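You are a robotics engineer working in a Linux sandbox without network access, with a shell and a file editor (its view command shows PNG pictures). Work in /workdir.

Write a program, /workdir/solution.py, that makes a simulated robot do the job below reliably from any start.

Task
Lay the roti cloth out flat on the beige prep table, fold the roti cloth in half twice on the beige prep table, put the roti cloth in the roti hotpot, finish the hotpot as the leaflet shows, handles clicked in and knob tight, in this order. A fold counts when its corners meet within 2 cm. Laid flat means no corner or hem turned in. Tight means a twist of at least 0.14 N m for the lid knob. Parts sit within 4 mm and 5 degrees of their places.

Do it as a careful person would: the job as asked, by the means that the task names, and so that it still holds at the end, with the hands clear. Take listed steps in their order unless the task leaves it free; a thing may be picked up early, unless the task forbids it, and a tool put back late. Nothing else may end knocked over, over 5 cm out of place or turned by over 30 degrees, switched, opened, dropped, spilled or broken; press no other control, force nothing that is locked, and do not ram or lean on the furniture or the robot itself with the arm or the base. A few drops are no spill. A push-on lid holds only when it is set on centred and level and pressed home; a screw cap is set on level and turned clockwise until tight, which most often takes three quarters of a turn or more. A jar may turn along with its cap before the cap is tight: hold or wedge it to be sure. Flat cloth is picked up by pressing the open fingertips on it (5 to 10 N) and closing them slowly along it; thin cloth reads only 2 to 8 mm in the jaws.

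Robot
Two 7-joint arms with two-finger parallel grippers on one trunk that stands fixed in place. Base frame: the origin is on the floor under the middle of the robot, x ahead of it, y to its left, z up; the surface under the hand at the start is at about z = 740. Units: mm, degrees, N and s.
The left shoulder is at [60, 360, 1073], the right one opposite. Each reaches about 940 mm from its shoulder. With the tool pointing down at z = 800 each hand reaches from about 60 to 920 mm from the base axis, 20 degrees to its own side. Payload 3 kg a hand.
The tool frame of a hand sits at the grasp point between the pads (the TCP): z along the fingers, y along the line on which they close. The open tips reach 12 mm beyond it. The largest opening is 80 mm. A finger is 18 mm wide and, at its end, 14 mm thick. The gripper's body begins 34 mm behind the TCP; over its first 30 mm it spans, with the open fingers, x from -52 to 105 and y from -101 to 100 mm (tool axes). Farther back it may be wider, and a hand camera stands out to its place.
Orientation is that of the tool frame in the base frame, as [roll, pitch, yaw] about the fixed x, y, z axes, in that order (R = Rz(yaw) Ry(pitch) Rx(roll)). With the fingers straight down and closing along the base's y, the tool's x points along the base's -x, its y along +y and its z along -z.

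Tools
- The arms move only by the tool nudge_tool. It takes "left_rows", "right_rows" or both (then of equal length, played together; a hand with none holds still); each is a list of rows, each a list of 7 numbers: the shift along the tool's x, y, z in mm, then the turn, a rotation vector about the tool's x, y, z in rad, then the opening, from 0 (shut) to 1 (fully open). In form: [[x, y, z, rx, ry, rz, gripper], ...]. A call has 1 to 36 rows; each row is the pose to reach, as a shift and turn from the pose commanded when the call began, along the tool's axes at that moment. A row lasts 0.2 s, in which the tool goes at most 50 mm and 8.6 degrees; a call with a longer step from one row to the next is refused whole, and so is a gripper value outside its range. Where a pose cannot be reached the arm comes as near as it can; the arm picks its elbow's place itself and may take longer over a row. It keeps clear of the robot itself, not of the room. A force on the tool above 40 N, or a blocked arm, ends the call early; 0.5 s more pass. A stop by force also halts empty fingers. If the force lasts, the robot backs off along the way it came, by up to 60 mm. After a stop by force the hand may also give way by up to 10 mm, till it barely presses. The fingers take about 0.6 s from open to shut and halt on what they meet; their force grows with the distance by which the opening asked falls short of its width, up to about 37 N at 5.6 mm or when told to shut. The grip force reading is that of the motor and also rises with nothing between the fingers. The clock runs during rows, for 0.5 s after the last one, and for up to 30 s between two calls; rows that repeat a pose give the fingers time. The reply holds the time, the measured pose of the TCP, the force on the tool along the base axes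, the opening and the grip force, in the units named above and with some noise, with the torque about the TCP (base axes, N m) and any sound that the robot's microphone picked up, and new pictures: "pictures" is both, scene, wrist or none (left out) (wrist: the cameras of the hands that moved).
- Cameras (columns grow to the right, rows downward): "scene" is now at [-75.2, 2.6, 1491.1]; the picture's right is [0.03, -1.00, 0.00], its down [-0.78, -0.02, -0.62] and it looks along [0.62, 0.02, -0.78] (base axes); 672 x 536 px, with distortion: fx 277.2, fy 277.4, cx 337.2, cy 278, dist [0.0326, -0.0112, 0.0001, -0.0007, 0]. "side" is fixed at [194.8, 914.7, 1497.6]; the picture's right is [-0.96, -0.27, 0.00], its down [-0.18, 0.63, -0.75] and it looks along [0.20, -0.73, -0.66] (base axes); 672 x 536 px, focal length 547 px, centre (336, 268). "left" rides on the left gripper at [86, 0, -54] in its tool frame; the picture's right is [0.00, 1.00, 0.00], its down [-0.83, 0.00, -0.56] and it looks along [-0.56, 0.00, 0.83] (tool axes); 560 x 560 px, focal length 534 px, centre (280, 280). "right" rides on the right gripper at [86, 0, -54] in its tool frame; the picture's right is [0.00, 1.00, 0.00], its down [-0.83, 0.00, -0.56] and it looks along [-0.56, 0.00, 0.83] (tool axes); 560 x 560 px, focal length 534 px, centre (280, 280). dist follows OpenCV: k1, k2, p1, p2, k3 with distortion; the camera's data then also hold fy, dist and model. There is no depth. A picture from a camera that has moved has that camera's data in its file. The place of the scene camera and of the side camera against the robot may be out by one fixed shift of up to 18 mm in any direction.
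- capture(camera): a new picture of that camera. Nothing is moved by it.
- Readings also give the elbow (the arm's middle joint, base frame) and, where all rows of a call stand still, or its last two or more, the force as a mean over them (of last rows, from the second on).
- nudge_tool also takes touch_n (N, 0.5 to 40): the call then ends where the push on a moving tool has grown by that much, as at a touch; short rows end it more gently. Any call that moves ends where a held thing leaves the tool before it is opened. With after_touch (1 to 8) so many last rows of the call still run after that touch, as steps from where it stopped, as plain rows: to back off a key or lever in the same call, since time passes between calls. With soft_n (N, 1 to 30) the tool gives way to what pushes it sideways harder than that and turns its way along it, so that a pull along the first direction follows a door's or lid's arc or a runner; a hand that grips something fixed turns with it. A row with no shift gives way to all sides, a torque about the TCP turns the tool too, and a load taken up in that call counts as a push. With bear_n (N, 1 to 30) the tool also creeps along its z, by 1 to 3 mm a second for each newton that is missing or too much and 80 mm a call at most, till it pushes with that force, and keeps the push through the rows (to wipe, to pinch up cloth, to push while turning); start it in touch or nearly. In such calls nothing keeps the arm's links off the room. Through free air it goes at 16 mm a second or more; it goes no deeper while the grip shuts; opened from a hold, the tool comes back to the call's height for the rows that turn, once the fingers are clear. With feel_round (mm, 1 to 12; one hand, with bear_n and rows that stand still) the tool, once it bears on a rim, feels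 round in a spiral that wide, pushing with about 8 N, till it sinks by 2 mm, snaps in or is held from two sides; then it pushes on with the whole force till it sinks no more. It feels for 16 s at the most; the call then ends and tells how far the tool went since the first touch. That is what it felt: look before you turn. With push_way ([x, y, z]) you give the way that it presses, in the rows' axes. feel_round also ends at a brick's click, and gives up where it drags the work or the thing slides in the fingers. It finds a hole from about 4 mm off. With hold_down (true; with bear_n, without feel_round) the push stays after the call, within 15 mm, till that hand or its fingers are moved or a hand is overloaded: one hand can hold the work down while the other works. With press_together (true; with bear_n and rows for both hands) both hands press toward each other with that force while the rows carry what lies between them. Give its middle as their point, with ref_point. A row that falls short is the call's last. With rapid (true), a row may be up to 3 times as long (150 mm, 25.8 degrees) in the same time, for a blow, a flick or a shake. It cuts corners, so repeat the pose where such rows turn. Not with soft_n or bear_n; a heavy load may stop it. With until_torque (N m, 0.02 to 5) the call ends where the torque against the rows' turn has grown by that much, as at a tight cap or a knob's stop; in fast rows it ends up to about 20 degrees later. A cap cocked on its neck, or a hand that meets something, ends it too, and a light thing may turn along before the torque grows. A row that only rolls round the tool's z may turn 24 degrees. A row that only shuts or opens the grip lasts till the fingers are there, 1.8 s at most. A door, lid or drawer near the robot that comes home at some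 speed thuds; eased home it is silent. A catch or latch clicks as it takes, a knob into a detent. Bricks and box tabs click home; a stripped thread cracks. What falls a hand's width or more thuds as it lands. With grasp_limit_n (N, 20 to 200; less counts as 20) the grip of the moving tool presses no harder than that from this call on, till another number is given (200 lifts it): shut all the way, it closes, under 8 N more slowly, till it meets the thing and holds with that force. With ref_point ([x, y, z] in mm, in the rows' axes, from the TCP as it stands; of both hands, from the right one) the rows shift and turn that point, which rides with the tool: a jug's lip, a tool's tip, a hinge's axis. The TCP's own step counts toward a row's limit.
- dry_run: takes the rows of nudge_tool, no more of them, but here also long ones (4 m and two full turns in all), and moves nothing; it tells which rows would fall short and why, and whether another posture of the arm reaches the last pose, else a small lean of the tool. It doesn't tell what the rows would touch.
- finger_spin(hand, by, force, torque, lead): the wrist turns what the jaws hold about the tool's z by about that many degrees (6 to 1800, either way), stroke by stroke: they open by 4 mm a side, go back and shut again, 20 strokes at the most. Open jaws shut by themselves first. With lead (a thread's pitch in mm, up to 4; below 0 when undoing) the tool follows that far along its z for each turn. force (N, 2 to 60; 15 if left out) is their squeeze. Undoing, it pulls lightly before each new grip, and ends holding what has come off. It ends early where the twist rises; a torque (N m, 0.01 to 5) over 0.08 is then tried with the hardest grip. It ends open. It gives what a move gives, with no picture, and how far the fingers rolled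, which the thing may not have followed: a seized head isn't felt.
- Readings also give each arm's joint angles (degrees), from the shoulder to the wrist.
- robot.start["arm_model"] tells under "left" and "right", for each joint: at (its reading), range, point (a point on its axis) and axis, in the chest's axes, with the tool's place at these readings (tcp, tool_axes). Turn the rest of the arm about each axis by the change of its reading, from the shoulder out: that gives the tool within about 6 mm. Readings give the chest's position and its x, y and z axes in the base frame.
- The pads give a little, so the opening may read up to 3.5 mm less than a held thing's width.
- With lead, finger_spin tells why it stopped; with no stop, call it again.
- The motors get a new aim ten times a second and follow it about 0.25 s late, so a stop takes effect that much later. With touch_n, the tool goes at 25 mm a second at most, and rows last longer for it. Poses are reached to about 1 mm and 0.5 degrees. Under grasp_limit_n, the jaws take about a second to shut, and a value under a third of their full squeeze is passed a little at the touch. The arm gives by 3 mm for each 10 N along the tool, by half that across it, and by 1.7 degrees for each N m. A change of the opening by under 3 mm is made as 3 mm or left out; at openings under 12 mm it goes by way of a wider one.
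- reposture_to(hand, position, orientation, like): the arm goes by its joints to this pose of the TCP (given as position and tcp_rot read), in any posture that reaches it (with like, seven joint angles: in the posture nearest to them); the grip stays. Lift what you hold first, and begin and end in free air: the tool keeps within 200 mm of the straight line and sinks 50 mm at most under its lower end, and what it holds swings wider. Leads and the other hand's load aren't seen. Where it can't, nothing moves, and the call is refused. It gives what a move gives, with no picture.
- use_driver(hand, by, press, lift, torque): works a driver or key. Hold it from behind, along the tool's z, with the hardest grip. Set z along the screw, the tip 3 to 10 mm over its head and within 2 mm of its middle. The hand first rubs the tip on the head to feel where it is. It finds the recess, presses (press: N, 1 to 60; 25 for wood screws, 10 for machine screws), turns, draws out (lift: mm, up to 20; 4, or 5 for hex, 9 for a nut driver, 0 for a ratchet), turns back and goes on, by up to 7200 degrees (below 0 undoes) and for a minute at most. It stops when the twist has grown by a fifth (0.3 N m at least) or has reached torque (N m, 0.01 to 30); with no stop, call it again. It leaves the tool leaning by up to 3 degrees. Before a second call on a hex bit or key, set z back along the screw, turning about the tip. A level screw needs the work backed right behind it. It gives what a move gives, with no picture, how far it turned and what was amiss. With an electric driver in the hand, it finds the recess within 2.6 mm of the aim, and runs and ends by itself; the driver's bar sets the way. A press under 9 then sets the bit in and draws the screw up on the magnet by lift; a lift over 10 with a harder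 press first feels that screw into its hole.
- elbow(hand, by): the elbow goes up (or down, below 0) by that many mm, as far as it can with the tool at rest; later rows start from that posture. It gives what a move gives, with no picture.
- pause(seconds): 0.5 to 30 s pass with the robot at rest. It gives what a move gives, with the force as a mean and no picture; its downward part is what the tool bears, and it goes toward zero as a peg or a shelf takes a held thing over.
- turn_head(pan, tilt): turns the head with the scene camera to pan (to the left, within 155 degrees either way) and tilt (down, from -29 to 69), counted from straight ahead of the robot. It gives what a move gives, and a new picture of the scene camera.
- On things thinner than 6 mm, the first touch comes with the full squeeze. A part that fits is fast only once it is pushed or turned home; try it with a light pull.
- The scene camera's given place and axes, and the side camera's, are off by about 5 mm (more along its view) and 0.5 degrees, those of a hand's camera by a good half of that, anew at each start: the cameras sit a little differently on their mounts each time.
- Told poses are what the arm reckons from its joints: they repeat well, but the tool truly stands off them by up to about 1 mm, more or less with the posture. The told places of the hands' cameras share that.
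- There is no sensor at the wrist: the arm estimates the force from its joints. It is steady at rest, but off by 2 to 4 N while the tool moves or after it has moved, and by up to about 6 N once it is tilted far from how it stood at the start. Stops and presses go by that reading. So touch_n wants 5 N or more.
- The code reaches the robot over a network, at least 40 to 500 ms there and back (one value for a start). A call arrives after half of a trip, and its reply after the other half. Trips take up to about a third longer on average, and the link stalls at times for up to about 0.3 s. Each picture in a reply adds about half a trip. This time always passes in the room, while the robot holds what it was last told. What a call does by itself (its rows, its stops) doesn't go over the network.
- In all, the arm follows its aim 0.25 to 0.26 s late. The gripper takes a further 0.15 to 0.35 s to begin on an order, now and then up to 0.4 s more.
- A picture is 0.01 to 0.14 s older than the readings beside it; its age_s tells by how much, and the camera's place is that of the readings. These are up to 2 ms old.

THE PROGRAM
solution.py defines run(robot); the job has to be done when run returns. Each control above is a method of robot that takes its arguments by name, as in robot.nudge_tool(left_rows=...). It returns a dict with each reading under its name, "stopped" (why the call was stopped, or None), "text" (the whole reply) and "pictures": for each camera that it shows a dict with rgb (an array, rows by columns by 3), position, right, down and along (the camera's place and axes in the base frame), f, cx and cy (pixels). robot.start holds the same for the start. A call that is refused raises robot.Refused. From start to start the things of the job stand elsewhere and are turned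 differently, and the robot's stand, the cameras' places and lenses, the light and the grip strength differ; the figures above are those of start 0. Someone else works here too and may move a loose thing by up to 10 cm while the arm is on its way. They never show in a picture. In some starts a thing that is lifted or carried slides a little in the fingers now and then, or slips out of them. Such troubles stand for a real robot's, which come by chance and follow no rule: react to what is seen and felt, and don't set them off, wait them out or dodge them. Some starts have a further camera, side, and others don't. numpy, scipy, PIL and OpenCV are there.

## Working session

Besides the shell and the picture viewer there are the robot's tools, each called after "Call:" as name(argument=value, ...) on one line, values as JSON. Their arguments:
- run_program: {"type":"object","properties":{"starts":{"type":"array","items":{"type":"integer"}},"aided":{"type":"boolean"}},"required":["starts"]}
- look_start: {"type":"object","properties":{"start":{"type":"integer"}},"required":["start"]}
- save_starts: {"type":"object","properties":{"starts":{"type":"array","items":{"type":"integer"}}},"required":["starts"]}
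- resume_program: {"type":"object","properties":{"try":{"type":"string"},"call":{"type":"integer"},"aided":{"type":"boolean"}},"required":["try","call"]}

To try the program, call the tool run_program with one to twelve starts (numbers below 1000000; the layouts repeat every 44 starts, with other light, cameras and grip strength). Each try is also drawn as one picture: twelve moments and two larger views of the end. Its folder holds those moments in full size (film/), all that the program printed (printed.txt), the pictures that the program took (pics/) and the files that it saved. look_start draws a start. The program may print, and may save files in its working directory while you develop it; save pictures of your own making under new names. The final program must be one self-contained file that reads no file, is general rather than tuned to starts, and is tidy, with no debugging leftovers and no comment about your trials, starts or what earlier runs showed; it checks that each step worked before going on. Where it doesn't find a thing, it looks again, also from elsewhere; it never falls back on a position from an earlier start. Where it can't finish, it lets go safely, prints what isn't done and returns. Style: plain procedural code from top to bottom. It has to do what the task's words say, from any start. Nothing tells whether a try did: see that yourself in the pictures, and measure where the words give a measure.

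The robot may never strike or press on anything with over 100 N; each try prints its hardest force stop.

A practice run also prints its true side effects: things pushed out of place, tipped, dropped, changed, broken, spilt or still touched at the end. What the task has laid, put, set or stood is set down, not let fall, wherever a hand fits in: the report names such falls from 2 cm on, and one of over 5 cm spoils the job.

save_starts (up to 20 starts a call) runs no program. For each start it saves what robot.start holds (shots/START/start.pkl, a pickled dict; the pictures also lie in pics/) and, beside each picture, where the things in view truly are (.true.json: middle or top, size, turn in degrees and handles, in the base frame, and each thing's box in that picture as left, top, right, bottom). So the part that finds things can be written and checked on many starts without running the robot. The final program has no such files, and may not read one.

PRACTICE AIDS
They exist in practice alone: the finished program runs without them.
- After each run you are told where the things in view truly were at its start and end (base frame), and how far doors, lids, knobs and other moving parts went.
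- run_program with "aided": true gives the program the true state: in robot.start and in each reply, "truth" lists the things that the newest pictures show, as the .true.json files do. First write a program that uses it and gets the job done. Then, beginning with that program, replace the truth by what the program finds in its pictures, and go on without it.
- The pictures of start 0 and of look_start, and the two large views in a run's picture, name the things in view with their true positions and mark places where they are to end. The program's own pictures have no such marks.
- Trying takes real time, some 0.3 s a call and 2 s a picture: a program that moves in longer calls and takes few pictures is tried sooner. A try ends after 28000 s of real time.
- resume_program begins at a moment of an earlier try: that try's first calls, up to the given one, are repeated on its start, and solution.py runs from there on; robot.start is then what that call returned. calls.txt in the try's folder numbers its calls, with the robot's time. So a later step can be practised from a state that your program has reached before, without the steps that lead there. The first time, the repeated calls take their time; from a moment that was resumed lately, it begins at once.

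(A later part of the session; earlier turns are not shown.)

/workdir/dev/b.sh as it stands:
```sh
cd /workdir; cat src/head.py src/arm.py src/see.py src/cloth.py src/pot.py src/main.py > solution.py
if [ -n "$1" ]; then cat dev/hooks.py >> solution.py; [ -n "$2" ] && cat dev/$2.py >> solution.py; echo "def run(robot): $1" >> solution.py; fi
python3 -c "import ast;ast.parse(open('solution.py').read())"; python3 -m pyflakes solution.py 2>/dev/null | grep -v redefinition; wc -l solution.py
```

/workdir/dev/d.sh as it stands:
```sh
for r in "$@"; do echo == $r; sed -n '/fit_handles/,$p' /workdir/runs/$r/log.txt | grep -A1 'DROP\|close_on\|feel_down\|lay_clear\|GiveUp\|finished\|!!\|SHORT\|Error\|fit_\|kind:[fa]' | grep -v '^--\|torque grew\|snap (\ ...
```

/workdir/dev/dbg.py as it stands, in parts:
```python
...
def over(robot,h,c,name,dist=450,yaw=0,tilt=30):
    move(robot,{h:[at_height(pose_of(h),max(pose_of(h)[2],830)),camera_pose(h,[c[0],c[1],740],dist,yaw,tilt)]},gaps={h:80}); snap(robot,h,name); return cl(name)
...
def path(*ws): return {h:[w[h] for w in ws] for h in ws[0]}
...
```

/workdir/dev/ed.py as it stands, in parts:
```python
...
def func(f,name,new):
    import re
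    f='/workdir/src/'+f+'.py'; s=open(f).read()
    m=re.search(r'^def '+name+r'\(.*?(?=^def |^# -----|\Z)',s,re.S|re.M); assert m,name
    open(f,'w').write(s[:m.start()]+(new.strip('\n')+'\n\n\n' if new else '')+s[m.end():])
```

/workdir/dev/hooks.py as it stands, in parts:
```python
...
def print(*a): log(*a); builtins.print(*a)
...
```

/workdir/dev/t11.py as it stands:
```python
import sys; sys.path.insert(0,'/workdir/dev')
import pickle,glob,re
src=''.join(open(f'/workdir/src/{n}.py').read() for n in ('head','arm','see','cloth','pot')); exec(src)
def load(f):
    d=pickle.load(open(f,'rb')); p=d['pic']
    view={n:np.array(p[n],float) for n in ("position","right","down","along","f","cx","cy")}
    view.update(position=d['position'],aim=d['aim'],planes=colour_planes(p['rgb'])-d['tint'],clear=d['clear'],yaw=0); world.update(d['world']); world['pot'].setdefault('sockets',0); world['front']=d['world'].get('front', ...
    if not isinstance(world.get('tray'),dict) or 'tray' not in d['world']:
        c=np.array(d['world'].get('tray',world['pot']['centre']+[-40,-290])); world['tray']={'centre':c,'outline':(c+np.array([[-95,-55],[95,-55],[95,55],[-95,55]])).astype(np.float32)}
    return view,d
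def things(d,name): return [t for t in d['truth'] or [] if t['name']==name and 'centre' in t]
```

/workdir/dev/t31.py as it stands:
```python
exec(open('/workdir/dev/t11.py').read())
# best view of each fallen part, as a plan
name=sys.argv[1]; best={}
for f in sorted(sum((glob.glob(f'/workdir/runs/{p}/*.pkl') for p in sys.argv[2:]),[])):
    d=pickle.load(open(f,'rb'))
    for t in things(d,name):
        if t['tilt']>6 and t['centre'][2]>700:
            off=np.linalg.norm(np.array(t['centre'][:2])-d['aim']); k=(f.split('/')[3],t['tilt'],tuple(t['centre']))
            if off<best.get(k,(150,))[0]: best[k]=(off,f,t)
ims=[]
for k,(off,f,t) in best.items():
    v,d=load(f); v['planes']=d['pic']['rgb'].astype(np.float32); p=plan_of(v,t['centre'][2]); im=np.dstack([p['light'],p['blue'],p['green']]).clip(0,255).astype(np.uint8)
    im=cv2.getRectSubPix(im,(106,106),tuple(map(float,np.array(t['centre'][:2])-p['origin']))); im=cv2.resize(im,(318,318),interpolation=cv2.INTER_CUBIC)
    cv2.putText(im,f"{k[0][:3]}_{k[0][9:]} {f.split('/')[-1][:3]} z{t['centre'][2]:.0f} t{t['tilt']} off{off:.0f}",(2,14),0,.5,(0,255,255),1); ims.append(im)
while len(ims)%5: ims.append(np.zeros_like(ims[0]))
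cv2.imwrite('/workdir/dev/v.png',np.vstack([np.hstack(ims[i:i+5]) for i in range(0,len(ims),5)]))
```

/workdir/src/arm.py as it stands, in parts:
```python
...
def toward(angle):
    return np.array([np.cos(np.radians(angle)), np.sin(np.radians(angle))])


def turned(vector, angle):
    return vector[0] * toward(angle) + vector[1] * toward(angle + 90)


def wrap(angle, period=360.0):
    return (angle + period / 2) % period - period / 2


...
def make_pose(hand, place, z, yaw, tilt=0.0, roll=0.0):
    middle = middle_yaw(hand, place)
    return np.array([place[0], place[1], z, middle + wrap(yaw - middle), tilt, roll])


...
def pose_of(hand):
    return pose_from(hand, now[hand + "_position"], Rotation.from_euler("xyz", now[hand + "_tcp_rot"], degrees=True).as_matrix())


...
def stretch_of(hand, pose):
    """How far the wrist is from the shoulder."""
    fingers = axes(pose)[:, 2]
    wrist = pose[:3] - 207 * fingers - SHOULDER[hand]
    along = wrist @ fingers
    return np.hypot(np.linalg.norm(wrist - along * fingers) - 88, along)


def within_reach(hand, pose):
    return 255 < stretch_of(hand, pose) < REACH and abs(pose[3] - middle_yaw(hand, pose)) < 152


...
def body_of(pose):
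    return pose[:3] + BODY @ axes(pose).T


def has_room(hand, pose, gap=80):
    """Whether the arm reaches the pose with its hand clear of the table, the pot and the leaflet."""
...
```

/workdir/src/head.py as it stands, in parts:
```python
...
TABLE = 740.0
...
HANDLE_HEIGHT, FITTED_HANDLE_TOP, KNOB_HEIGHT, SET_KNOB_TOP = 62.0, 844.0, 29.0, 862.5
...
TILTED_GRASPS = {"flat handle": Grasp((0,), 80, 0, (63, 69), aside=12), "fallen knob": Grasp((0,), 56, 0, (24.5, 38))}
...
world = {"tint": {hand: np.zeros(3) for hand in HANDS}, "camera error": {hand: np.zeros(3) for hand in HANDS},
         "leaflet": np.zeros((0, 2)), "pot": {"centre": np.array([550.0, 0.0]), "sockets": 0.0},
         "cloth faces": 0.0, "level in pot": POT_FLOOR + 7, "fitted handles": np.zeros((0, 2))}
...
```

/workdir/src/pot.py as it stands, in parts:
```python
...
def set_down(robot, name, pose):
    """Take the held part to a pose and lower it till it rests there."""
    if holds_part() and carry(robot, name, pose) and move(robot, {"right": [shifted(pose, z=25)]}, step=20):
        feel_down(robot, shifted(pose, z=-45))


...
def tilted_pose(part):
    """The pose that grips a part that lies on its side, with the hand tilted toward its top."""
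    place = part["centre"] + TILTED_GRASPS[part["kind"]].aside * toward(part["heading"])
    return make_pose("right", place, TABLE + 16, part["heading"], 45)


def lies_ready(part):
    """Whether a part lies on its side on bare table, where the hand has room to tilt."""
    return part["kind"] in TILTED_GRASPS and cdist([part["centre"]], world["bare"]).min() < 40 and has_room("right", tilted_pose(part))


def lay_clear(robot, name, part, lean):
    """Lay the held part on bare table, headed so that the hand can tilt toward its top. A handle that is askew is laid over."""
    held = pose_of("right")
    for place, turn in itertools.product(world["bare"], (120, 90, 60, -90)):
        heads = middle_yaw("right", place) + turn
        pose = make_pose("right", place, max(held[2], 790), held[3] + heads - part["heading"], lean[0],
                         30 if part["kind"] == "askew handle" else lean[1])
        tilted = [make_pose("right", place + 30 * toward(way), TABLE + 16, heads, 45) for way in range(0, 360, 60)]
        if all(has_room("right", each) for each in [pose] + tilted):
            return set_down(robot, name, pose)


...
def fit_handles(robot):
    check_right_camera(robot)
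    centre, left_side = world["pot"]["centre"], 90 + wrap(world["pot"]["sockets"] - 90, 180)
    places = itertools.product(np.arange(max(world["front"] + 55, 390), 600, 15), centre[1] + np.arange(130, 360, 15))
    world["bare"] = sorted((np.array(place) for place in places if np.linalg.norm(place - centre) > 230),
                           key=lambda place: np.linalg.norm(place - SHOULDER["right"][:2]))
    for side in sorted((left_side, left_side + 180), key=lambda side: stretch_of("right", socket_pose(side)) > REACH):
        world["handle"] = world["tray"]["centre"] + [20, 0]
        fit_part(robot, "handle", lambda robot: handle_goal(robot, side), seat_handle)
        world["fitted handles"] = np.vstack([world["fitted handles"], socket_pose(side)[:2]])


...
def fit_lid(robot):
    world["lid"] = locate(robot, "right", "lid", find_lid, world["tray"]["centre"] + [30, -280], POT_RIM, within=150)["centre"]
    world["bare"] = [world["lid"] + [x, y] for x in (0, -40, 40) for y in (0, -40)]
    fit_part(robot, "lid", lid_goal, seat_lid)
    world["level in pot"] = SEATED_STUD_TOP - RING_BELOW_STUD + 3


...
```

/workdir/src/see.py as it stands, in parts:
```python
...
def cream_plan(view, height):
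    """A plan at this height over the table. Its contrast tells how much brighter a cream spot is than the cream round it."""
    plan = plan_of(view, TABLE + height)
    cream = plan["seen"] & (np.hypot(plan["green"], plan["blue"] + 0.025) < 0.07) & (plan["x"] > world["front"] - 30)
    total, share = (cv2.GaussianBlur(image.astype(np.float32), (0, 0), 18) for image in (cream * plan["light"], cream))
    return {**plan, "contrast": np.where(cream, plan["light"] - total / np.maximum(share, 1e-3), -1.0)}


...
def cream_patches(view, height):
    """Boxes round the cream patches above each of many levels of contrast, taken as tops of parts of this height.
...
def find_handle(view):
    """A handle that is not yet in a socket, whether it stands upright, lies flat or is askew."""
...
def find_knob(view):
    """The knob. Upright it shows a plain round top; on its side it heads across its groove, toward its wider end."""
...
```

```bash
cd /workdir && python3 - <<'E'
import sys; sys.path.insert(0,'/workdir/dev'); from ed import *
func('pot','lies_ready','''
def lies_ready(part):
    """Whether a part lies on its side on bare table, headed so that the hand has room to tilt."""
    return (part["kind"] in TILTED_GRASPS and np.linalg.norm(part["centre"] - world["bare"]) < 60
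            and abs(wrap(part["heading"])) < 125 and has_room("right", tilted_pose(part)))
''')
func('pot','lay_clear','''
def lay_clear(robot, name, part, lean):
    """Lay the held part on bare table, headed to the left or the right. A handle that is askew is laid over."""
    yaw, roll = pose_of("right")[3] - part["heading"], 30 if part["kind"] == "askew handle" else lean[1]
    poses = [make_pose("right", world["bare"], TABLE + 50, yaw + heads, lean[0], roll) for heads in (90, -90)]
    set_down(robot, name, max(poses, key=lambda pose: within_reach("right", pose)))
''')
s=open('/workdir/src/pot.py').read()
a=s.index('    centre, left_side = world'); b=s.index('    for side in sorted((left_side')
s=s[:a]+'''    world["bare"], left_side = world["tray"]["centre"] + [205, 0], 90 + wrap(world["pot"]["sockets"] - 90, 180)
'''+s[b:]
open('/workdir/src/pot.py','w').write(s)
sub('pot','''    world["bare"] = [world["lid"] + [x, y] for x in (0, -40, 40) for y in (0, -40)]
''','''    world["bare"] = world["lid"]
''')
E
cat > dev/t38.py <<'E'
exec(open('/workdir/dev/t11.py').read())
import json
for s in range(40):
    fs=glob.glob(f'/workdir/shots/{s}/pics/*scene.true.json')
    if not fs: continue
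    T=json.load(open(fs[0])); T=T['things'] if isinstance(T,dict) else T
    g=lambda n:[t for t in T if t['name']==n and 'centre' in t][0]
    try: pot,tray,lid=(np.array(g(n)['centre'][:2]) for n in ('roti hotpot','handle tray','hotpot lid'))
    except IndexError: print(s,'?'); continue
    world['pot']={'centre':pot,'sockets':g('roti hotpot')['yaw']+90}
    world['fitted handles']=pot+149*np.outer([1,-1],toward(world['pot']['sockets']))
    b=tray+[205,0]; o=[]
    for place in (b,lid):
        for h in (90,-90):
            ps=[make_pose('right',place+25*toward(w),z,h,t) for w in range(0,360,90) for z,t in ((756,45),(947,45),(775,-27),(790,0))]
            o.append((int(sum(not has_room('right',p) for p in ps)),round(max(stretch_of('right',p) for p in ps))))
    lf=[t['centre'] for t in T if 'leaflet' in t['name'] and 'centre' in t]
    print(s,b.round(),'lid d',round(np.linalg.norm(b-lid)),'leaf',lf and (np.array(lf[0][:2])-b).round(),o)
E
python3 dev/t38.py
```

```text
0 [ 615. -390.] lid d 291 leaf [192. 344.] [(0, 528), (0, 542), (0, 519), (0, 571)]
1 [ 711. -397.] lid d 304 leaf [177. 417.] [(0, 618), (0, 633), (0, 636), (0, 681)]
2 [ 650. -400.] lid d 385 leaf [161. 394.] [(0, 559), (0, 577), (0, 523), (0, 583)]
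3 [ 773. -298.] lid d 360 leaf [] [(0, 698), (0, 675), (0, 674), (3, 714)]
4 [ 647. -351.] lid d 383 leaf [156. 320.] [(0, 566), (0, 562), (0, 535), (0, 591)]
5 [ 663. -350.] lid d 357 leaf [141. 394.] [(0, 581), (0, 577), (0, 491), (0, 546)]
6 [ 608. -219.] lid d 378 leaf [201. 335.] [(0, 576), (0, 542), (2, 380), (0, 430)]
7 [ 734. -279.] lid d 321 leaf [119. 370.] [(0, 667), (0, 642), (0, 569), (0, 609)]
8 [ 647. -291.] lid d 326 leaf [159. 374.] [(0, 583), (0, 556), (0, 504), (0, 550)]
9 [ 661. -285.] lid d 395 leaf [ 93. 339.] [(0, 598), (0, 570), (0, 512), (0, 563)]
10 [ 677. -352.] lid d 332 leaf [] [(0, 594), (0, 591), (0, 499), (0, 549)]
11 [ 757. -307.] lid d 317 leaf [195. 360.] [(0, 680), (0, 660), (0, 641), (0, 680)]
12 [ 693. -343.] lid d 333 leaf [166. 356.] [(1, 611), (0, 604), (0, 562), (0, 609)]
13 [ 758. -286.] lid d 396 leaf [119. 377.] [(0, 687), (0, 663), (0, 572), (0, 617)]
14 [ 700. -400.] lid d 302 leaf [] [(0, 607), (0, 623), (0, 549), (0, 597)]
15 [ 621. -385.] lid d 371 leaf [190. 373.] [(1, 534), (0, 546), (0, 473), (0, 534)]
16 [ 801. -298.] lid d 344 leaf [] [(3, 724), (2, 702), (0, 597), (0, 637)]
17 [ 631. -417.] lid d 357 leaf [156. 406.] [(0, 539), (0, 565), (0, 550), (0, 608)]
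18 [ 623. -243.] lid d 333 leaf [186. 372.] [(0, 579), (0, 547), (0, 438), (0, 483)]
19 [ 627. -319.] lid d 364 leaf [182. 393.] [(0, 556), (0, 537), (0, 489), (0, 543)]
20 [ 779. -343.] lid d 371 leaf [178. 388.] [(0, 693), (0, 686), (0, 575), (0, 620)]
21 [ 650. -300.] lid d 328 leaf [138. 412.] [(0, 583), (0, 556), (0, 526), (0, 571)]
22 [ 773. -416.] lid d 332 leaf [] [(0, 675), (0, 696), (0, 583), (0, 630)]
23 [ 696. -349.] lid d 297 leaf [159. 379.] [(0, 613), (0, 608), (0, 555), (0, 600)]
24 [ 743. -400.] lid d 322 leaf [171. 380.] [(0, 648), (0, 664), (0, 631), (0, 677)]
25 [ 610. -356.] lid d 292 leaf [183. 369.] [(0, 530), (0, 529), (0, 543), (0, 590)]
26 [ 752. -315.] lid d 387 leaf [123. 329.] [(0, 673), (0, 656), (0, 536), (0, 584)]
27 [ 696. -353.] lid d 346 leaf [163. 425.] [(0, 612), (0, 609), (0, 501), (0, 551)]
28 [ 663. -279.] lid d 335 leaf [166. 346.] [(0, 602), (0, 574), (0, 427), (0, 474)]
29 [ 681. -403.] lid d 359 leaf [162. 356.] [(2, 588), (2, 606), (0, 570), (0, 625)]
30 [ 666. -295.] lid d 364 leaf [187. 386.] [(0, 599), (0, 573), (0, 462), (0, 511)]
31 [ 643. -373.] lid d 343 leaf [167. 309.] [(0, 558), (0, 563), (0, 543), (0, 597)]
32 [ 807. -323.] lid d 377 leaf [] [(3, 724), (2, 710), (0, 581), (0, 624)]
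33 [ 794. -405.] lid d 302 leaf [] [(0, 697), (1, 713), (0, 669), (3, 711)]
34 [ 613. -252.] lid d 291 leaf [200. 379.] [(0, 567), (0, 535), (0, 457), (0, 499)]
35 [ 694. -392.] lid d 363 leaf [168. 400.] [(1, 602), (0, 616), (0, 641), (0, 691)]
36 [ 728. -391.] lid d 305 leaf [148. 363.] [(0, 635), (0, 647), (0, 629), (0, 673)]
37 [ 718. -402.] lid d 286 leaf [] [(0, 624), (0, 641), (0, 658), (2, 702)]
38 [ 686. -291.] lid d 276 leaf [170. 358.] [(0, 619), (0, 593), (0, 502), (0, 542)]
39 [ 702. -327.] lid d 315 leaf [155. 374.] [(0, 623), (0, 610), (0, 561), (0, 605)]
```

```bash
cd /workdir && python3 - <<'E'
import sys; sys.path.insert(0,'/workdir/dev'); from ed import *
func('pot','lay_clear','''
def lay_clear(robot, name, part, lean):
    """Lay the held part on bare table, headed to the left or the right. A handle that is askew is laid over."""
    held, roll = pose_of("right"), 30 if part["kind"] == "askew handle" else lean[1]
    poses = [make_pose("right", world["bare"] + turned(held[:2] - part["centre"], turn), TABLE + 50, held[3] + turn, lean[0], roll)
             for turn in np.array([90, -90]) - part["heading"]]
    set_down(robot, name, max(poses, key=lambda pose: within_reach("right", pose)))
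''')
sub('pot','+ [205, 0]','+ [190, 0]')
E
sh dev/b.sh "dev(robot, drops)" x6; cp -r src old/src_096
```

```text
1509 solution.py
```

Call:
run_program(starts=[53,50,52,60,76,73], aided=true)

```text
start 53: the program ran to its end; ended at 647 s after 310 calls; force stops 0; side effects: none; picture: runs/096_start53/film.png
truly, at the start (base frame, mm): roti cloth middle [487.0, 201.0, 756.0], its own corners [[405.0, 233.0, 741.0], [507.0, 265.0, 741.0], [633.0, 204.0, 741.0], [472.0, 124.0, 740.0]], 31% lying open; beige prep table top [645.0, -80.0, 740.0], turned -90.0 degrees; roti hotpot top [432.0, -3.0, 752.0], turned -126.0 degrees; roti hotpot middle [432.0, -3.0, 775.0], turned -126.0 degrees; hotpot lid middle [488.0, -641.0, 758.0], turned -47.0 degrees; lid knob middle [396.0, -289.0, 758.0], turned -86.0 degrees; hotpot handle middle [444.0, -286.0, 778.0], turned -86.0 degrees; hotpot handle middle [508.0, -281.0, 778.0], turned -86.0 degrees; handle tray middle [456.0, -285.0, 750.0], turned -86.0 degrees; hotpot leaflet middle [755.0, 54.0, 873.0], turned -90.0 degrees
truly, at the end (base frame, mm): roti cloth middle [461.0, 572.0, 749.0], its own corners [[379.0, 540.0, 741.0], [479.0, 658.0, 741.0], [610.0, 595.0, 741.0], [516.0, 450.0, 741.0]], 45% lying open; beige prep table top [645.0, -80.0, 740.0], turned -90.0 degrees; roti hotpot middle [432.0, -5.0, 775.0], turned -127.0 degrees; hotpot lid middle [434.0, -5.0, 821.0], turned 93.0 degrees; lid knob middle [434.0, -5.0, 845.0], turned -123.0 degrees; hotpot handle middle [552.0, -94.0, 813.0], turned -126.0 degrees; hotpot handle middle [313.0, 84.0, 813.0], turned -127.0 degrees; handle tray middle [456.0, -285.0, 750.0], turned -86.0 degrees

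start 50: the program ran to its end; ended at 644 s after 305 calls; force stops 0; side effects: none; picture: runs/096_start50/film.png
truly, at the start (base frame, mm): roti cloth middle [505.0, 249.0, 751.0], its own corners [[406.0, 242.0, 741.0], [496.0, 288.0, 741.0], [640.0, 293.0, 741.0], [596.0, 192.0, 747.0]], 31% lying open; beige prep table top [645.0, -30.0, 740.0], turned -90.0 degrees; roti hotpot top [486.0, 68.0, 752.0], turned 100.0 degrees; roti hotpot middle [486.0, 68.0, 775.0], turned 100.0 degrees; hotpot lid middle [401.0, -535.0, 758.0], turned -125.0 degrees; lid knob middle [343.0, -213.0, 758.0], turned -96.0 degrees; hotpot handle middle [391.0, -218.0, 778.0], turned -96.0 degrees; hotpot handle middle [455.0, -225.0, 778.0], turned -96.0 degrees; handle tray middle [403.0, -219.0, 750.0], turned -96.0 degrees; hotpot leaflet middle [809.0, 116.0, 873.0], turned -82.0 degrees
truly, at the end (base frame, mm): roti cloth middle [459.0, 546.0, 750.0], its own corners [[404.0, 452.0, 741.0], [459.0, 567.0, 741.0], [546.0, 683.0, 741.0], [568.0, 560.0, 748.0]], 43% lying open; roti hotpot top [488.0, 69.0, 752.0], turned 100.0 degrees; roti hotpot middle [488.0, 69.0, 775.0], turned 100.0 degrees; hotpot lid middle [490.0, 70.0, 821.0], turned 37.0 degrees; lid knob middle [490.0, 70.0, 845.0], turned 1.0 degrees; hotpot handle middle [341.0, 44.0, 813.0], turned -80.0 degrees; hotpot handle middle [635.0, 94.0, 813.0], turned -81.0 degrees; handle tray middle [403.0, -219.0, 750.0], turned -96.0 degrees

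start 52: the program ran to its end; ended at 520 s after 263 calls; force stops 0; side effects: none; picture: runs/096_start52/film.png
truly, at the start (base frame, mm): roti cloth middle [398.0, 225.0, 752.0], its own corners [[312.0, 236.0, 741.0], [356.0, 271.0, 770.0], [520.0, 300.0, 741.0], [416.0, 121.0, 741.0]], 35% lying open; beige prep table top [645.0, -80.0, 740.0], turned -90.0 degrees; roti hotpot top [469.0, 8.0, 752.0], turned 131.0 degrees; roti hotpot middle [469.0, 8.0, 775.0], turned 131.0 degrees; hotpot lid middle [517.0, -590.0, 758.0], turned 147.0 degrees; lid knob middle [382.0, -284.0, 758.0], turned -97.0 degrees; hotpot handle middle [430.0, -290.0, 778.0], turned -97.0 degrees; hotpot handle middle [493.0, -297.0, 778.0], turned -97.0 degrees; handle tray middle [442.0, -291.0, 750.0], turned -97.0 degrees; hotpot leaflet middle [806.0, 83.0, 873.0], turned -94.0 degrees
truly, at the end (base frame, mm): roti cloth middle [441.0, 479.0, 747.0], its own corners [[346.0, 390.0, 741.0], [341.0, 475.0, 744.0], [536.0, 637.0, 741.0], [532.0, 381.0, 741.0]], 58% lying open; beige prep table top [645.0, -80.0, 740.0], turned -90.0 degrees; roti hotpot top [471.0, 9.0, 752.0], turned 131.0 degrees; roti hotpot middle [471.0, 9.0, 775.0], turned 131.0 degrees; hotpot lid middle [472.0, 8.0, 821.0], turned -71.0 degrees; lid knob middle [406.0, -126.0, 754.0], turned -90.0 degrees; hotpot handle middle [359.0, -89.0, 813.0], turned -48.0 degrees; hotpot handle middle [583.0, 108.0, 813.0], turned -49.0 degrees; handle tray middle [442.0, -291.0, 750.0], turned -97.0 degrees
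GiveUp the knob can't be gripped

start 60: the program ran to its end; ended at 701 s after 325 calls; force stops 0; side effects: none; picture: runs/096_start60/film.png
truly, at the start (base frame, mm): roti cloth middle [696.0, 238.0, 755.0], its own corners [[586.0, 252.0, 741.0], [688.0, 285.0, 741.0], [826.0, 284.0, 741.0], [729.0, 120.0, 741.0]], 35% lying open; beige prep table top [795.0, -80.0, 740.0], turned -90.0 degrees; roti hotpot top [617.0, 20.0, 752.0], turned 145.0 degrees; roti hotpot middle [617.0, 20.0, 775.0], turned 145.0 degrees; hotpot lid middle [625.0, -593.0, 758.0], turned -160.0 degrees; lid knob middle [536.0, -298.0, 758.0], turned -90.0 degrees; hotpot handle middle [584.0, -298.0, 778.0], turned -90.0 degrees; hotpot handle middle [648.0, -298.0, 778.0], turned -90.0 degrees; handle tray middle [596.0, -298.0, 750.0], turned -90.0 degrees
truly, at the end (base frame, mm): roti cloth middle [610.0, 515.0, 752.0], its own corners [[578.0, 387.0, 741.0], [614.0, 528.0, 741.0], [667.0, 661.0, 741.0], [684.0, 482.0, 741.0]], 37% lying open; beige prep table top [795.0, -80.0, 740.0], turned -90.0 degrees; roti hotpot top [602.0, 5.0, 752.0], turned 144.0 degrees; roti hotpot middle [602.0, 5.0, 775.0], turned 144.0 degrees; hotpot lid middle [604.0, 5.0, 821.0], turned -20.0 degrees; lid knob middle [604.0, 5.0, 845.0], turned 66.0 degrees; hotpot handle middle [513.0, -115.0, 813.0], turned -37.0 degrees; hotpot handle middle [691.0, 125.0, 813.0], turned -36.0 degrees; handle tray middle [589.0, -294.0, 750.0], turned -89.0 degrees

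start 76: the program ran to its end; ended at 813 s after 348 calls; force stops 0; side effects: none; picture: runs/096_start76/film.png
truly, at the start (base frame, mm): roti cloth middle [697.0, 165.0, 756.0], its own corners [[602.0, 154.0, 741.0], [646.0, 206.0, 741.0], [821.0, 233.0, 741.0], [778.0, 165.0, 762.0]], 29% lying open; beige prep table top [795.0, -130.0, 740.0], turned -90.0 degrees; roti hotpot top [667.0, -51.0, 752.0], turned -86.0 degrees; roti hotpot middle [667.0, -51.0, 775.0], turned -86.0 degrees; hotpot lid middle [585.0, -628.0, 758.0], turned 45.0 degrees; lid knob middle [542.0, -330.0, 758.0], turned -83.0 degrees; hotpot handle middle [590.0, -325.0, 778.0], turned -83.0 degrees; hotpot handle middle [653.0, -317.0, 778.0], turned -83.0 degrees; handle tray middle [602.0, -323.0, 750.0], turned -83.0 degrees; hotpot leaflet middle [956.0, 48.0, 873.0], turned -90.0 degrees
truly, at the end (base frame, mm): roti cloth middle [580.0, 514.0, 751.0], its own corners [[508.0, 448.0, 741.0], [489.0, 501.0, 741.0], [718.0, 591.0, 741.0], [660.0, 542.0, 761.0]], 32% lying open; beige prep table top [795.0, -130.0, 740.0], turned -90.0 degrees; roti hotpot top [641.0, -62.0, 752.0], turned -85.0 degrees; roti hotpot middle [641.0, -62.0, 775.0], turned -85.0 degrees; hotpot lid middle [641.0, -61.0, 821.0], turned 176.0 degrees; lid knob middle [585.0, -624.0, 757.0], turned 43.0 degrees; hotpot handle middle [789.0, -50.0, 813.0], turned -85.0 degrees; hotpot handle middle [492.0, -74.0, 813.0], turned -86.0 degrees
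GiveUp the knob is not to be seen

start 73: the program ran to its end; ended at 681 s after 287 calls; force stops 0; side effects: none; picture: runs/096_start73/film.png
truly, at the start (base frame, mm): roti cloth middle [490.0, 109.0, 752.0], its own corners [[412.0, 145.0, 741.0], [517.0, 176.0, 741.0], [629.0, 130.0, 743.0], [488.0, -16.0, 741.0]], 38% lying open; beige prep table top [695.0, -230.0, 740.0], turned -90.0 degrees; roti hotpot top [567.0, -166.0, 752.0], turned -91.0 degrees; roti hotpot middle [567.0, -166.0, 775.0], turned -91.0 degrees; hotpot lid middle [501.0, -714.0, 758.0], turned 156.0 degrees; lid knob middle [416.0, -405.0, 758.0], turned -88.0 degrees; hotpot handle middle [464.0, -404.0, 778.0], turned -88.0 degrees; hotpot handle middle [528.0, -401.0, 778.0], turned -88.0 degrees; handle tray middle [476.0, -403.0, 750.0], turned -88.0 degrees; hotpot leaflet middle [843.0, -47.0, 873.0], turned -90.0 degrees
truly, at the end (base frame, mm): roti cloth middle [494.0, 466.0, 751.0], its own corners [[419.0, 406.0, 741.0], [492.0, 537.0, 741.0], [622.0, 546.0, 741.0], [518.0, 387.0, 742.0]], 35% lying open; beige prep table top [695.0, -230.0, 740.0], turned -90.0 degrees; roti hotpot top [568.0, -166.0, 752.0], turned -91.0 degrees; roti hotpot middle [568.0, -166.0, 775.0], turned -91.0 degrees; hotpot lid middle [501.0, -714.0, 758.0], turned 156.0 degrees; lid knob middle [415.0, -405.0, 758.0], turned -88.0 degrees; hotpot handle middle [668.0, -406.0, 747.0], turned -177.0 degrees; hotpot handle middle [419.0, -164.0, 813.0], turned -91.0 degrees; handle tray middle [475.0, -403.0, 750.0], turned -88.0 degrees; hotpot leaflet middle [843.0, -47.0, 873.0], turned -90.0 degrees
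GiveUp the handle can't be gripped
```

```bash
cd /workdir && sh dev/d.sh 096_start73 | tail -n +6 | head -22; sh dev/d.sh 096_start76 | sed -n '/fit_knob/,$p' | head -24; sh dev/d.sh 096_start52 | sed -n '/fit_knob/,$p' | head -12; python3 dev/t31.py 'lid knob' '09[4-6]*'
```

```text
111 close_on [463,-404,801,91,0,0] c61 fd[463,-404,801,91,0,0] > 801 g 35.8
125 DROP handle 0.76 [('[624,-198,759]', 91), ('[418,-163,813]', 0)]
140 #25 handle {flat handle [623,-195] top:764 heading:100} e'[-0,2]', -170.0)
140 close_on [593,-200,765,-80,0,15] c77 fd[593,-200,765,-80,0,15] > 773 g 45.9
158 lay_clear handle {flat handle [623,-195] top:764 heading:100} [0,15] c82
158 carry handle [638,-403,790,-90,0,15] c82 fd[638,-403,745,-90,0,15] > 762 g 6.4
186 #27 handle {flat handle [672,-403] top:752 heading:88} e'[0,2]', 180.0)
186 close_on [672,-403,752,88,0,0] c94 fd[672,-403,752,88,0,0] > 752 g 0.0 fd[672,-403,732,88,0,0] > 752 g 0.0
215 #29 handle {flat handle [752,-424] top:752 heading:88} e'[1,4]', 177.0)
215 close_on [752,-424,752,88,0,0] c107 fd[752,-424,752,88,0,0] > 752 g 0.0
232 lay_clear handle {flat handle [752,-424] top:752 heading:88} [0,0] c111
232 carry handle [669,-403,790,90,0,0] c111 fd[669,-403,745,90,0,0] > 753 g 27.2
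250 #30 handle {flat handle [670,-405] top:752 heading:88} e'[1,2]', -180.0)
250 close_on [670,-405,752,100,0,0] c120 fd[670,-405,752,100,0,0] > 752 g 0.0
268 lay_clear handle {flat handle [670,-405] top:752 heading:88} [0,0] c124
268 carry handle [669,-403,790,101,0,0] c124 fd[669,-403,745,101,0,0] > 752 g 29.4
284 #31 handle {flat handle [669,-402] top:752 heading:92} e'[0,3]', -176.0)
284 close_on [669,-402,752,104,0,0] c133 fd[669,-402,752,104,0,0] > 752 g 0.0
301 lay_clear handle {flat handle [669,-402] top:752 heading:92} [0,0] c137
301 carry handle [668,-403,790,101,0,0] c137 fd[668,-403,745,101,0,0] > 752 g 29.4
318 #32 handle {flat handle [668,-403] top:752 heading:92} e'[-0,2]', -177.0)
318 close_on [668,-403,752,104,0,0] c146 fd[668,-403,752,104,0,0] > 752 g 0.0
480 fit_knob c195
483 #42 lid {lid [641,-60] top:839 heading:0} e'[0,0]', 176.0)
486 close_on [542,-331,768,0,0,0] c199 fd[542,-331,768,0,0,0] > 769 g 53.9
505 DROP knob 0.13 [('[569,-371,763]', 102)]
515 #44 lid {lid [641,-60] top:840 heading:0} e'[0,0]', 176.0)
520 #46 knob {[570,-368] top:774 fallen knob heading:121} e'[1,2]', 34.0)
520 close_on [570,-368,774,121,0,0] c215 fd[570,-368,774,121,0,0] > 774 g 61.9
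529 lay_clear knob {[570,-368] top:774 fallen knob heading:121} [0,0] c219
529 carry knob [585,-627,790,90,0,0] c219 fd[585,-627,745,90,0,0] > 770 g 33.9
547 #47 knob {[584,-638] top:769 fallen knob heading:91} e'[0,1]', -6.0)
547 close_on [584,-638,756,91,45,0] c228 fd[584,-638,756,91,45,0] > 756 g 55.6 fd[584,-638,758,91,-27,-0] > 758 g 34.6
573 close_on [586,-639,763,0,0,0] c239 fd[586,-639,763,0,0,0] > 762 g 53.5
594 DROP knob 0.48 [('[623,-451,754]', 180)]
604 #49 lid {lid [641,-60] top:840 heading:0} e'[0,0]', 176.0)
610 #51 knob {[624,-449] top:769 fallen knob heading:114} e'[1,1]', 25.0)
610 close_on [624,-449,769,114,0,0] c255 fd[624,-449,769,114,0,0] > 769 g 61.9
619 lay_clear knob {[624,-449] top:769 fallen knob heading:114} [0,0] c259
619 carry knob [585,-627,790,90,0,0] c259 fd[585,-627,745,90,0,0] > 770 g 27.3
636 #52 knob {[587,-625] top:769 fallen knob heading:145} e'[1,2]', 0.0)
636 close_on [587,-625,769,-34,0,0] c268 fd[587,-625,769,-34,0,0] > 768 g 61.9
649 lay_clear knob {[587,-625] top:769 fallen knob heading:145} [0,0] c272
649 carry knob [585,-626,790,-90,0,0] c272 fd[585,-626,745,-90,0,0] > 770 g 26.6
671 #53 knob {[587,-624] top:769 fallen knob heading:-40} e'[1,2]', -56.0)
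671 close_on [587,-624,756,-40,45,0] c281 fd[587,-624,756,-40,45,0] > 756 g 55.6 fd[587,-625,758,-40,-26,-0] > 760 g 33.9
412 fit_knob c180
414 #48 lid {lid [472,6] top:839 heading:0} e'[0,-1]', -71.0)
418 close_on [382,-285,768,0,0,0] c184 fd[382,-285,768,0,0,0] > 767 g 53.9
435 DROP knob 0.14 [('[406,-126,754]', 0)]
445 #50 lid {lid [472,7] top:839 heading:0} e'[0,-0]', -71.0)
520 GiveUp the knob can't be gripped
520 END cpu 75 {left:[0,7,1] right:[1,-2,2]}
```

View /workdir/dev/v.png

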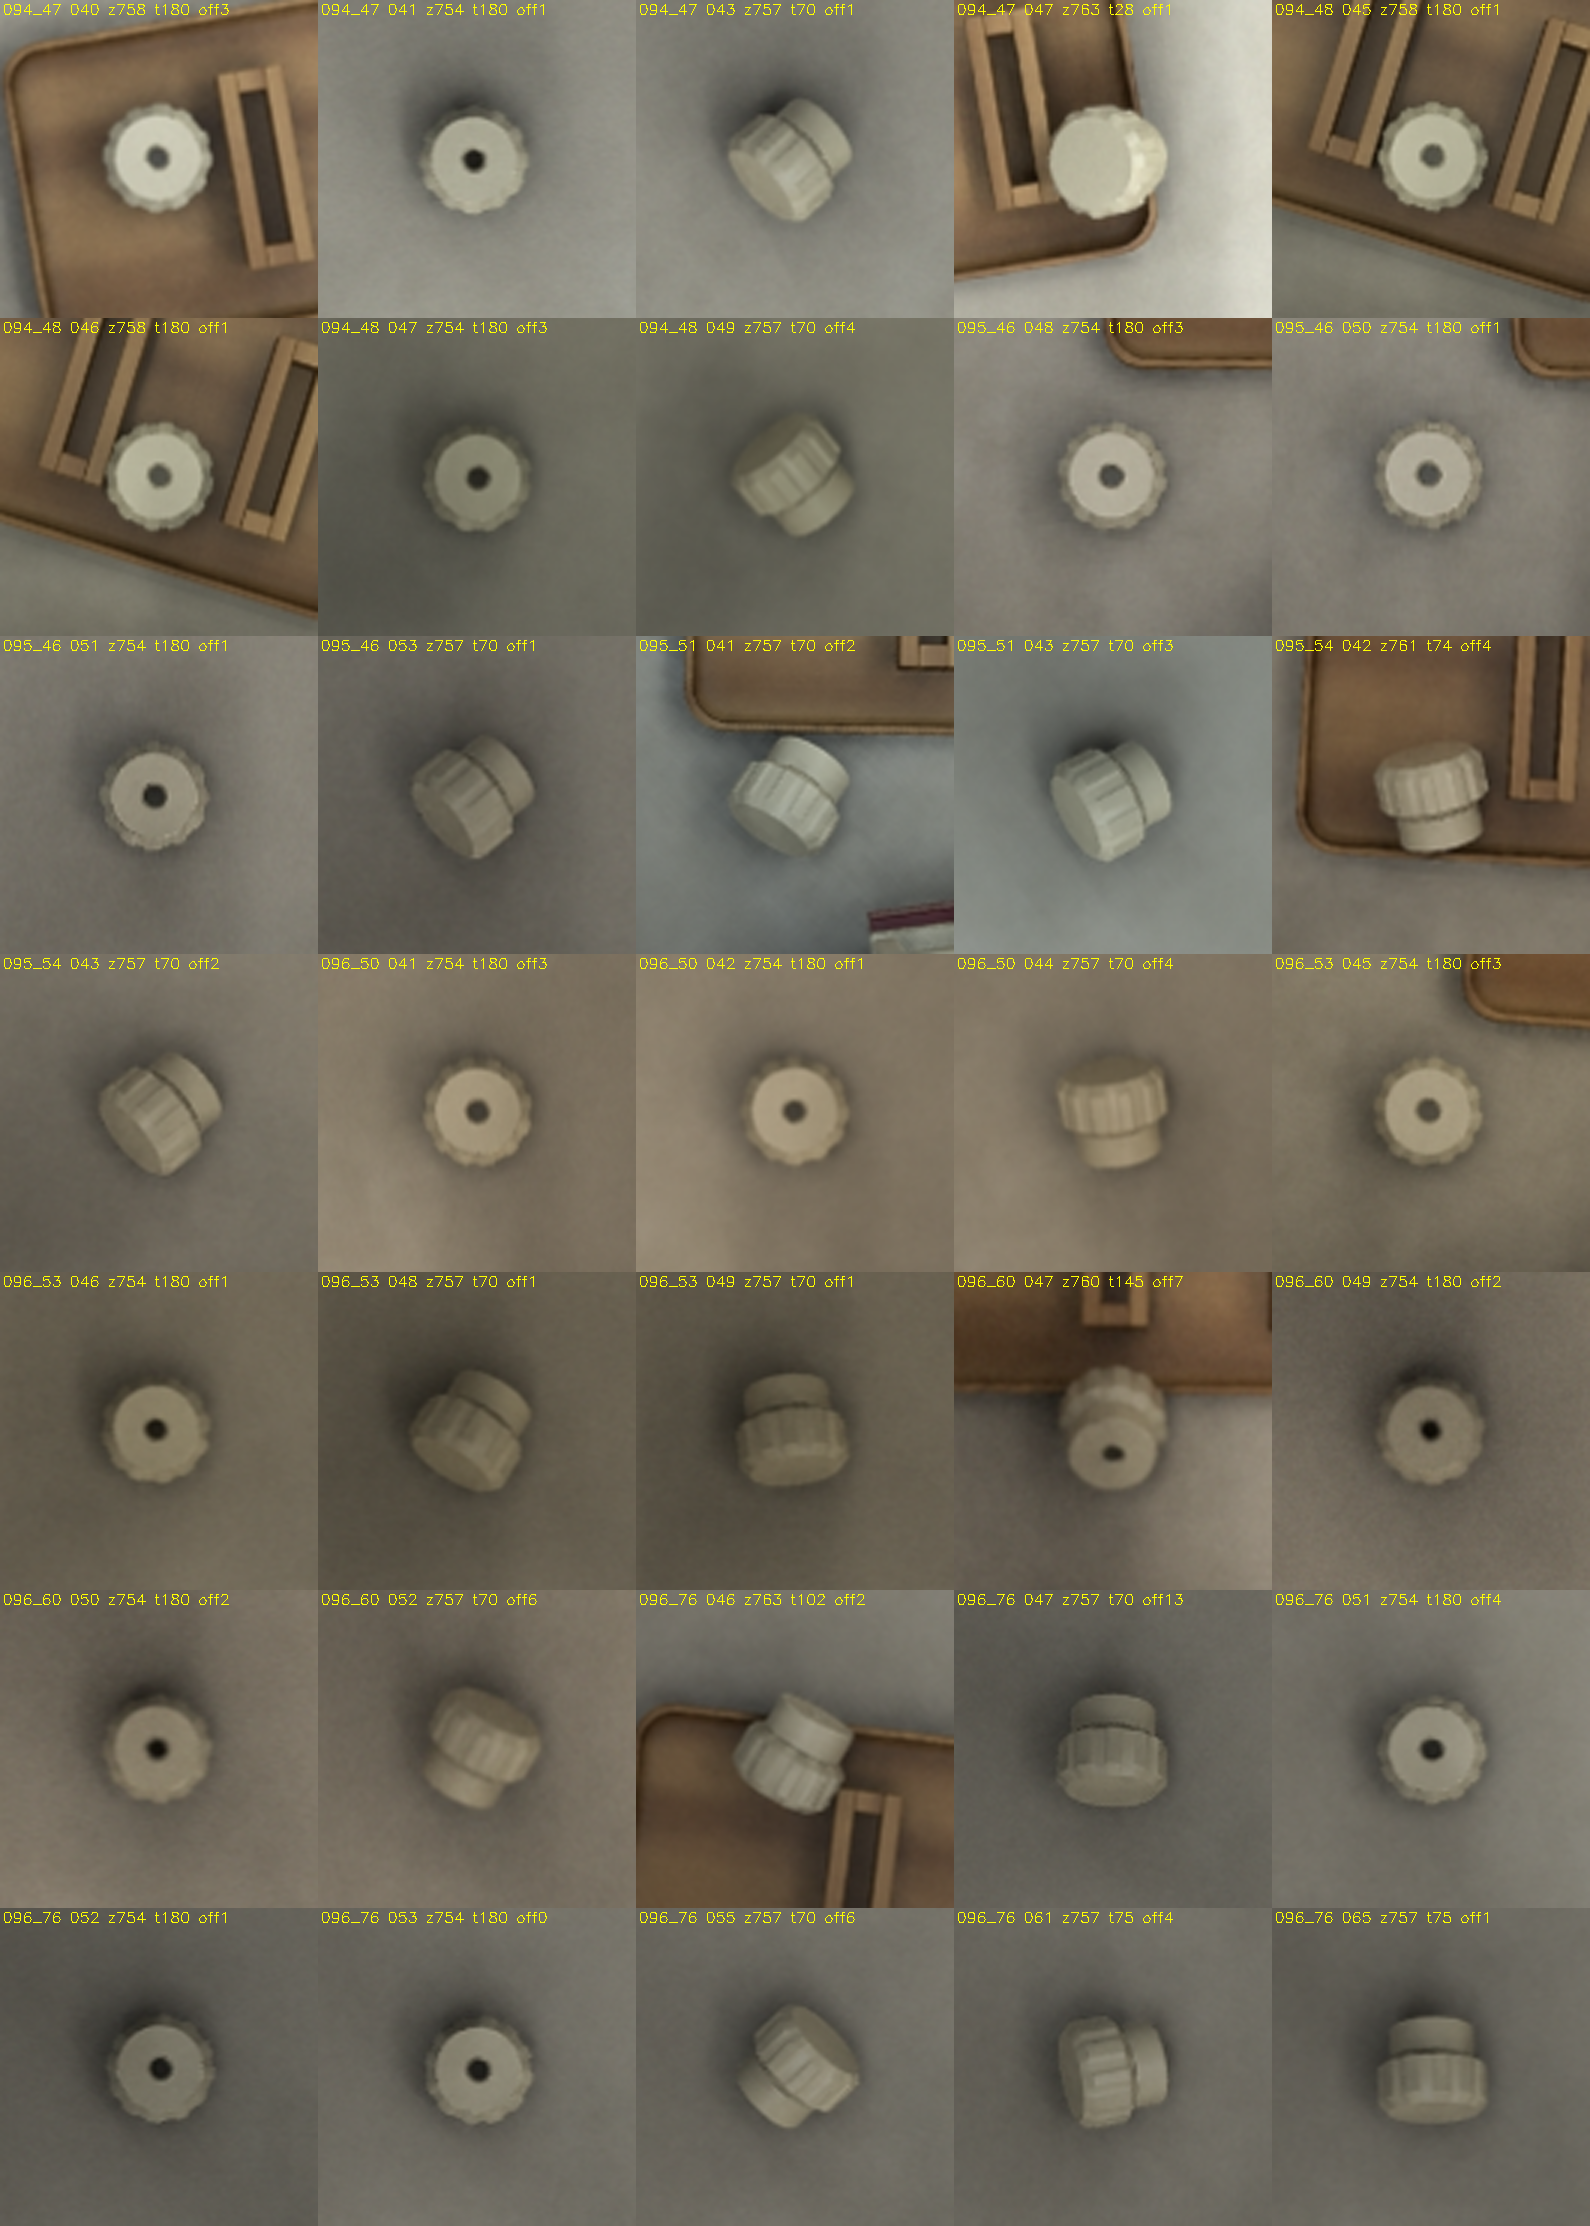

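```bash
cd /workdir && cat > dev/t40.py <<'E'
exec(open('/workdir/dev/t11.py').read())
n=0;miss=[];bad=[];E=[]
for f in sorted(sum((glob.glob(f'/workdir/runs/{p}/*.pkl') for p in sys.argv[1:]),[])):
    d=pickle.load(open(f,'rb')); T=things(d,'lid knob')
    if not T or len(d['world']['fitted handles'])<2: continue
    t=T[0]; off=np.linalg.norm(np.array(t['centre'][:2])-d['aim'])
    if off>110 or t['centre'][2]>835: continue
    v,d=load(f); r=find_knob(v); tag=f.split('/')[3][:3]+f.split('/')[3][9:].rjust(3,'_')+':'+f.split('/')[4][:3]; n+=1
    if r is None or np.linalg.norm(r['centre']-t['centre'][:2])>10: miss.append((tag,t['tilt'],round(off),r and r['centre'].round())); continue
    if off<14:
        if (t['tilt']>15)!=(r['kind']=='fallen knob'): bad.append((tag,t['tilt'],r['kind']))
        if 50<t['tilt']<120: E.append((tag,round(wrap(r['heading']-t['yaw']))))
print(n,'miss',len(miss),miss); print('kind',bad); print(E)
E
python3 dev/t40.py '09[4-6]*'; python3 - <<'E'
exec(open('/workdir/dev/t11.py').read())
v,d=load(glob.glob('/workdir/runs/096_start73/030_*')[0]); p=find_handle(v); pose=tilted_pose(p); print(pose,world['bare'],within_reach('right',pose),body_of(pose)[:,2].min(),world['leaflet'].round()[:12].tolist())
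E
```

```text
[ 670.46044122 -393.00340033  756.           88.           45.
    0.        ] [ 668.83120728 -403.52975464] True 753.1715728752538 [[776.0, -179.0], [772.0, -171.0], [772.0, -163.0], [775.0, -155.0], [771.0, -147.0], [770.0, -139.0], [769.0, -131.0], [767.0, -123.0], [765.0, -115.0], [763.0, -107.0], [760.0, -99.0], [757.0, -91.0]]Traceback (most recent call last):
  File "/workdir/dev/t40.py", line 5, in <module>
    if not T or len(d['world']['fitted handles'])<2: continue
                    ~~~~~~~~~~^^^^^^^^^^^^^^^^^^
KeyError: 'fitted handles'
```

```bash
cd /workdir && python3 - <<'E'
import sys; sys.path.insert(0,'/workdir/dev'); from ed import *
func('pot','lay_clear','''
def lay_clear(robot, name, part, lean):
    """Lay the held part on bare table, headed to the side on which the hand can tilt. A handle that is askew is laid over."""
    held, roll, ways = pose_of("right"), 30 if part["kind"] == "askew handle" else lean[1], []
    for heads in (90, -90):
        turn = heads - part["heading"]
        pose = make_pose("right", world["bare"] + turned(held[:2] - part["centre"], turn), TABLE + 50, held[3] + turn, lean[0], roll)
        tilted = make_pose("right", world["bare"] + 20 * toward(heads), TABLE + 16, heads, 45)
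        ways.append((2 * within_reach("right", pose) + has_room("right", tilted), pose))
    set_down(robot, name, max(ways, key=lambda way: way[0])[1])
''')
E
sed -i "s/len(d\['world'\]\['fitted handles'\])<2/d['world']['level in pot']<800/" dev/t40.py; python3 dev/t40.py '09[4-6]*'
```

```text
125 miss 8 [('095_54:040', 74, 62, None), ('096_53:049', 70, 1, None), ('096_53:050', 70, 103, None), ('096_53:053', 70, 5, None), ('096_76:056', 75, 22, None), ('096_76:062', 75, 3, None), ('096_76:063', 75, 84, None), ('096_76:065', 75, 1, None)]
kind []
[('094_47:042', -81), ('094_47:043', -80), ('094_48:049', -50), ('095_46:053', 83), ('095_51:041', -45), ('095_51:043', 55), ('095_54:042', -78), ('095_54:043', -51), ('096_50:044', -55), ('096_53:048', -74), ('096_53:055', -81), ('096_60:052', -103), ('096_76:046', 87), ('096_76:047', 97), ('096_76:054', 76), ('096_76:055', 129), ('096_76:061', 48)]
```

```bash
cd /workdir && python3 - <<'E'
exec(open('/workdir/dev/t11.py').read())
ims=[]
for r,n in (('096_start53','049'),('096_start53','053'),('096_start76','056'),('096_start76','062'),('096_start76','065'),('095_start54','040')):
    v,d=load(glob.glob(f'/workdir/runs/{r}/{n}_*')[0]); t=things(d,'lid knob')[0]
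    print(r,n,[(round(p['length']),round(p['width']),round(p['fill'],2)) for p in cream_patches(v,KNOB_HEIGHT) if np.linalg.norm(p['centre']-t['centre'][:2])<20])
    p=cream_plan(v,29); c=cv2.getRectSubPix(p['contrast'].astype(np.float32),(80,80),tuple(map(float,np.array(t['centre'][:2])-p['origin'])))
    ims.append(cv2.resize(((c+.4)*320).clip(0,255).astype(np.uint8),(240,240)))
cv2.imwrite('/workdir/dev/v.png',np.hstack(ims))
E
```

```text
096_start53 049 [(36, 35, np.float64(0.71)), (36, 34, np.float64(0.7)), (34, 24, np.float64(0.83)), (33, 24, np.float64(0.83)), (33, 24, np.float64(0.82)), (32, 24, np.float64(0.82)), (32, 24, np.float64(0.8)), (32, 24, np.float64(0.79)), (31, 23, np.float64(0.76)), (30, 22, np.float64(0.75)), (30, 22, np.float64(0.65))]
096_start53 053 [(35, 25, np.float64(0.78)), (34, 24, np.float64(0.81)), (33, 24, np.float64(0.83)), (33, 24, np.float64(0.79)), (33, 23, np.float64(0.74)), (32, 23, np.float64(0.74)), (32, 23, np.float64(0.72)), (32, 23, np.float64(0.67)), (30, 22, np.float64(0.62))]
096_start76 056 [(32, 20, np.float64(0.86)), (32, 20, np.float64(0.86)), (31, 19, np.float64(0.82)), (32, 17, np.float64(0.84)), (31, 17, np.float64(0.83)), (31, 17, np.float64(0.82))]
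096_start76 062 [(34, 22, np.float64(0.81)), (34, 21, np.float64(0.84)), (33, 21, np.float64(0.84)), (33, 21, np.float64(0.83)), (33, 21, np.float64(0.81)), (32, 21, np.float64(0.8)), (32, 21, np.float64(0.78)), (31, 21, np.float64(0.76)), (30, 20, np.float64(0.76)), (30, 20, np.float64(0.71))]
096_start76 065 [(34, 21, np.float64(0.75)), (34, 21, np.float64(0.74)), (34, 21, np.float64(0.73)), (33, 21, np.float64(0.73)), (32, 21, np.float64(0.72)), (32, 21, np.float64(0.69)), (30, 20, np.float64(0.73)), (30, 20, np.float64(0.7))]
095_start54 040 [(31, 16, np.float64(0.88)), (31, 16, np.float64(0.88)), (31, 16, np.float64(0.88)), (31, 16, np.float64(0.88)), (31, 16, np.float64(0.88)), (31, 16, np.float64(0.88)), (31, 16, np.float64(0.88)), (31, 16, np.float64(0.88)), (31, 16, np.float64(0.88)), (31, 16, np.float64(0.88)), (31, 16, np.float64(0.88)), (31, 16, np.float64(0.87)), (31, 16, np.float64(0.87)), (31, 16, np.float64(0.87)), (30, 16, np.float64(0.87)), (30, 16, np.float64(0.87)), (30, 16, np.float64(0.87)), (30, 16, np.float64(0.85))]
```

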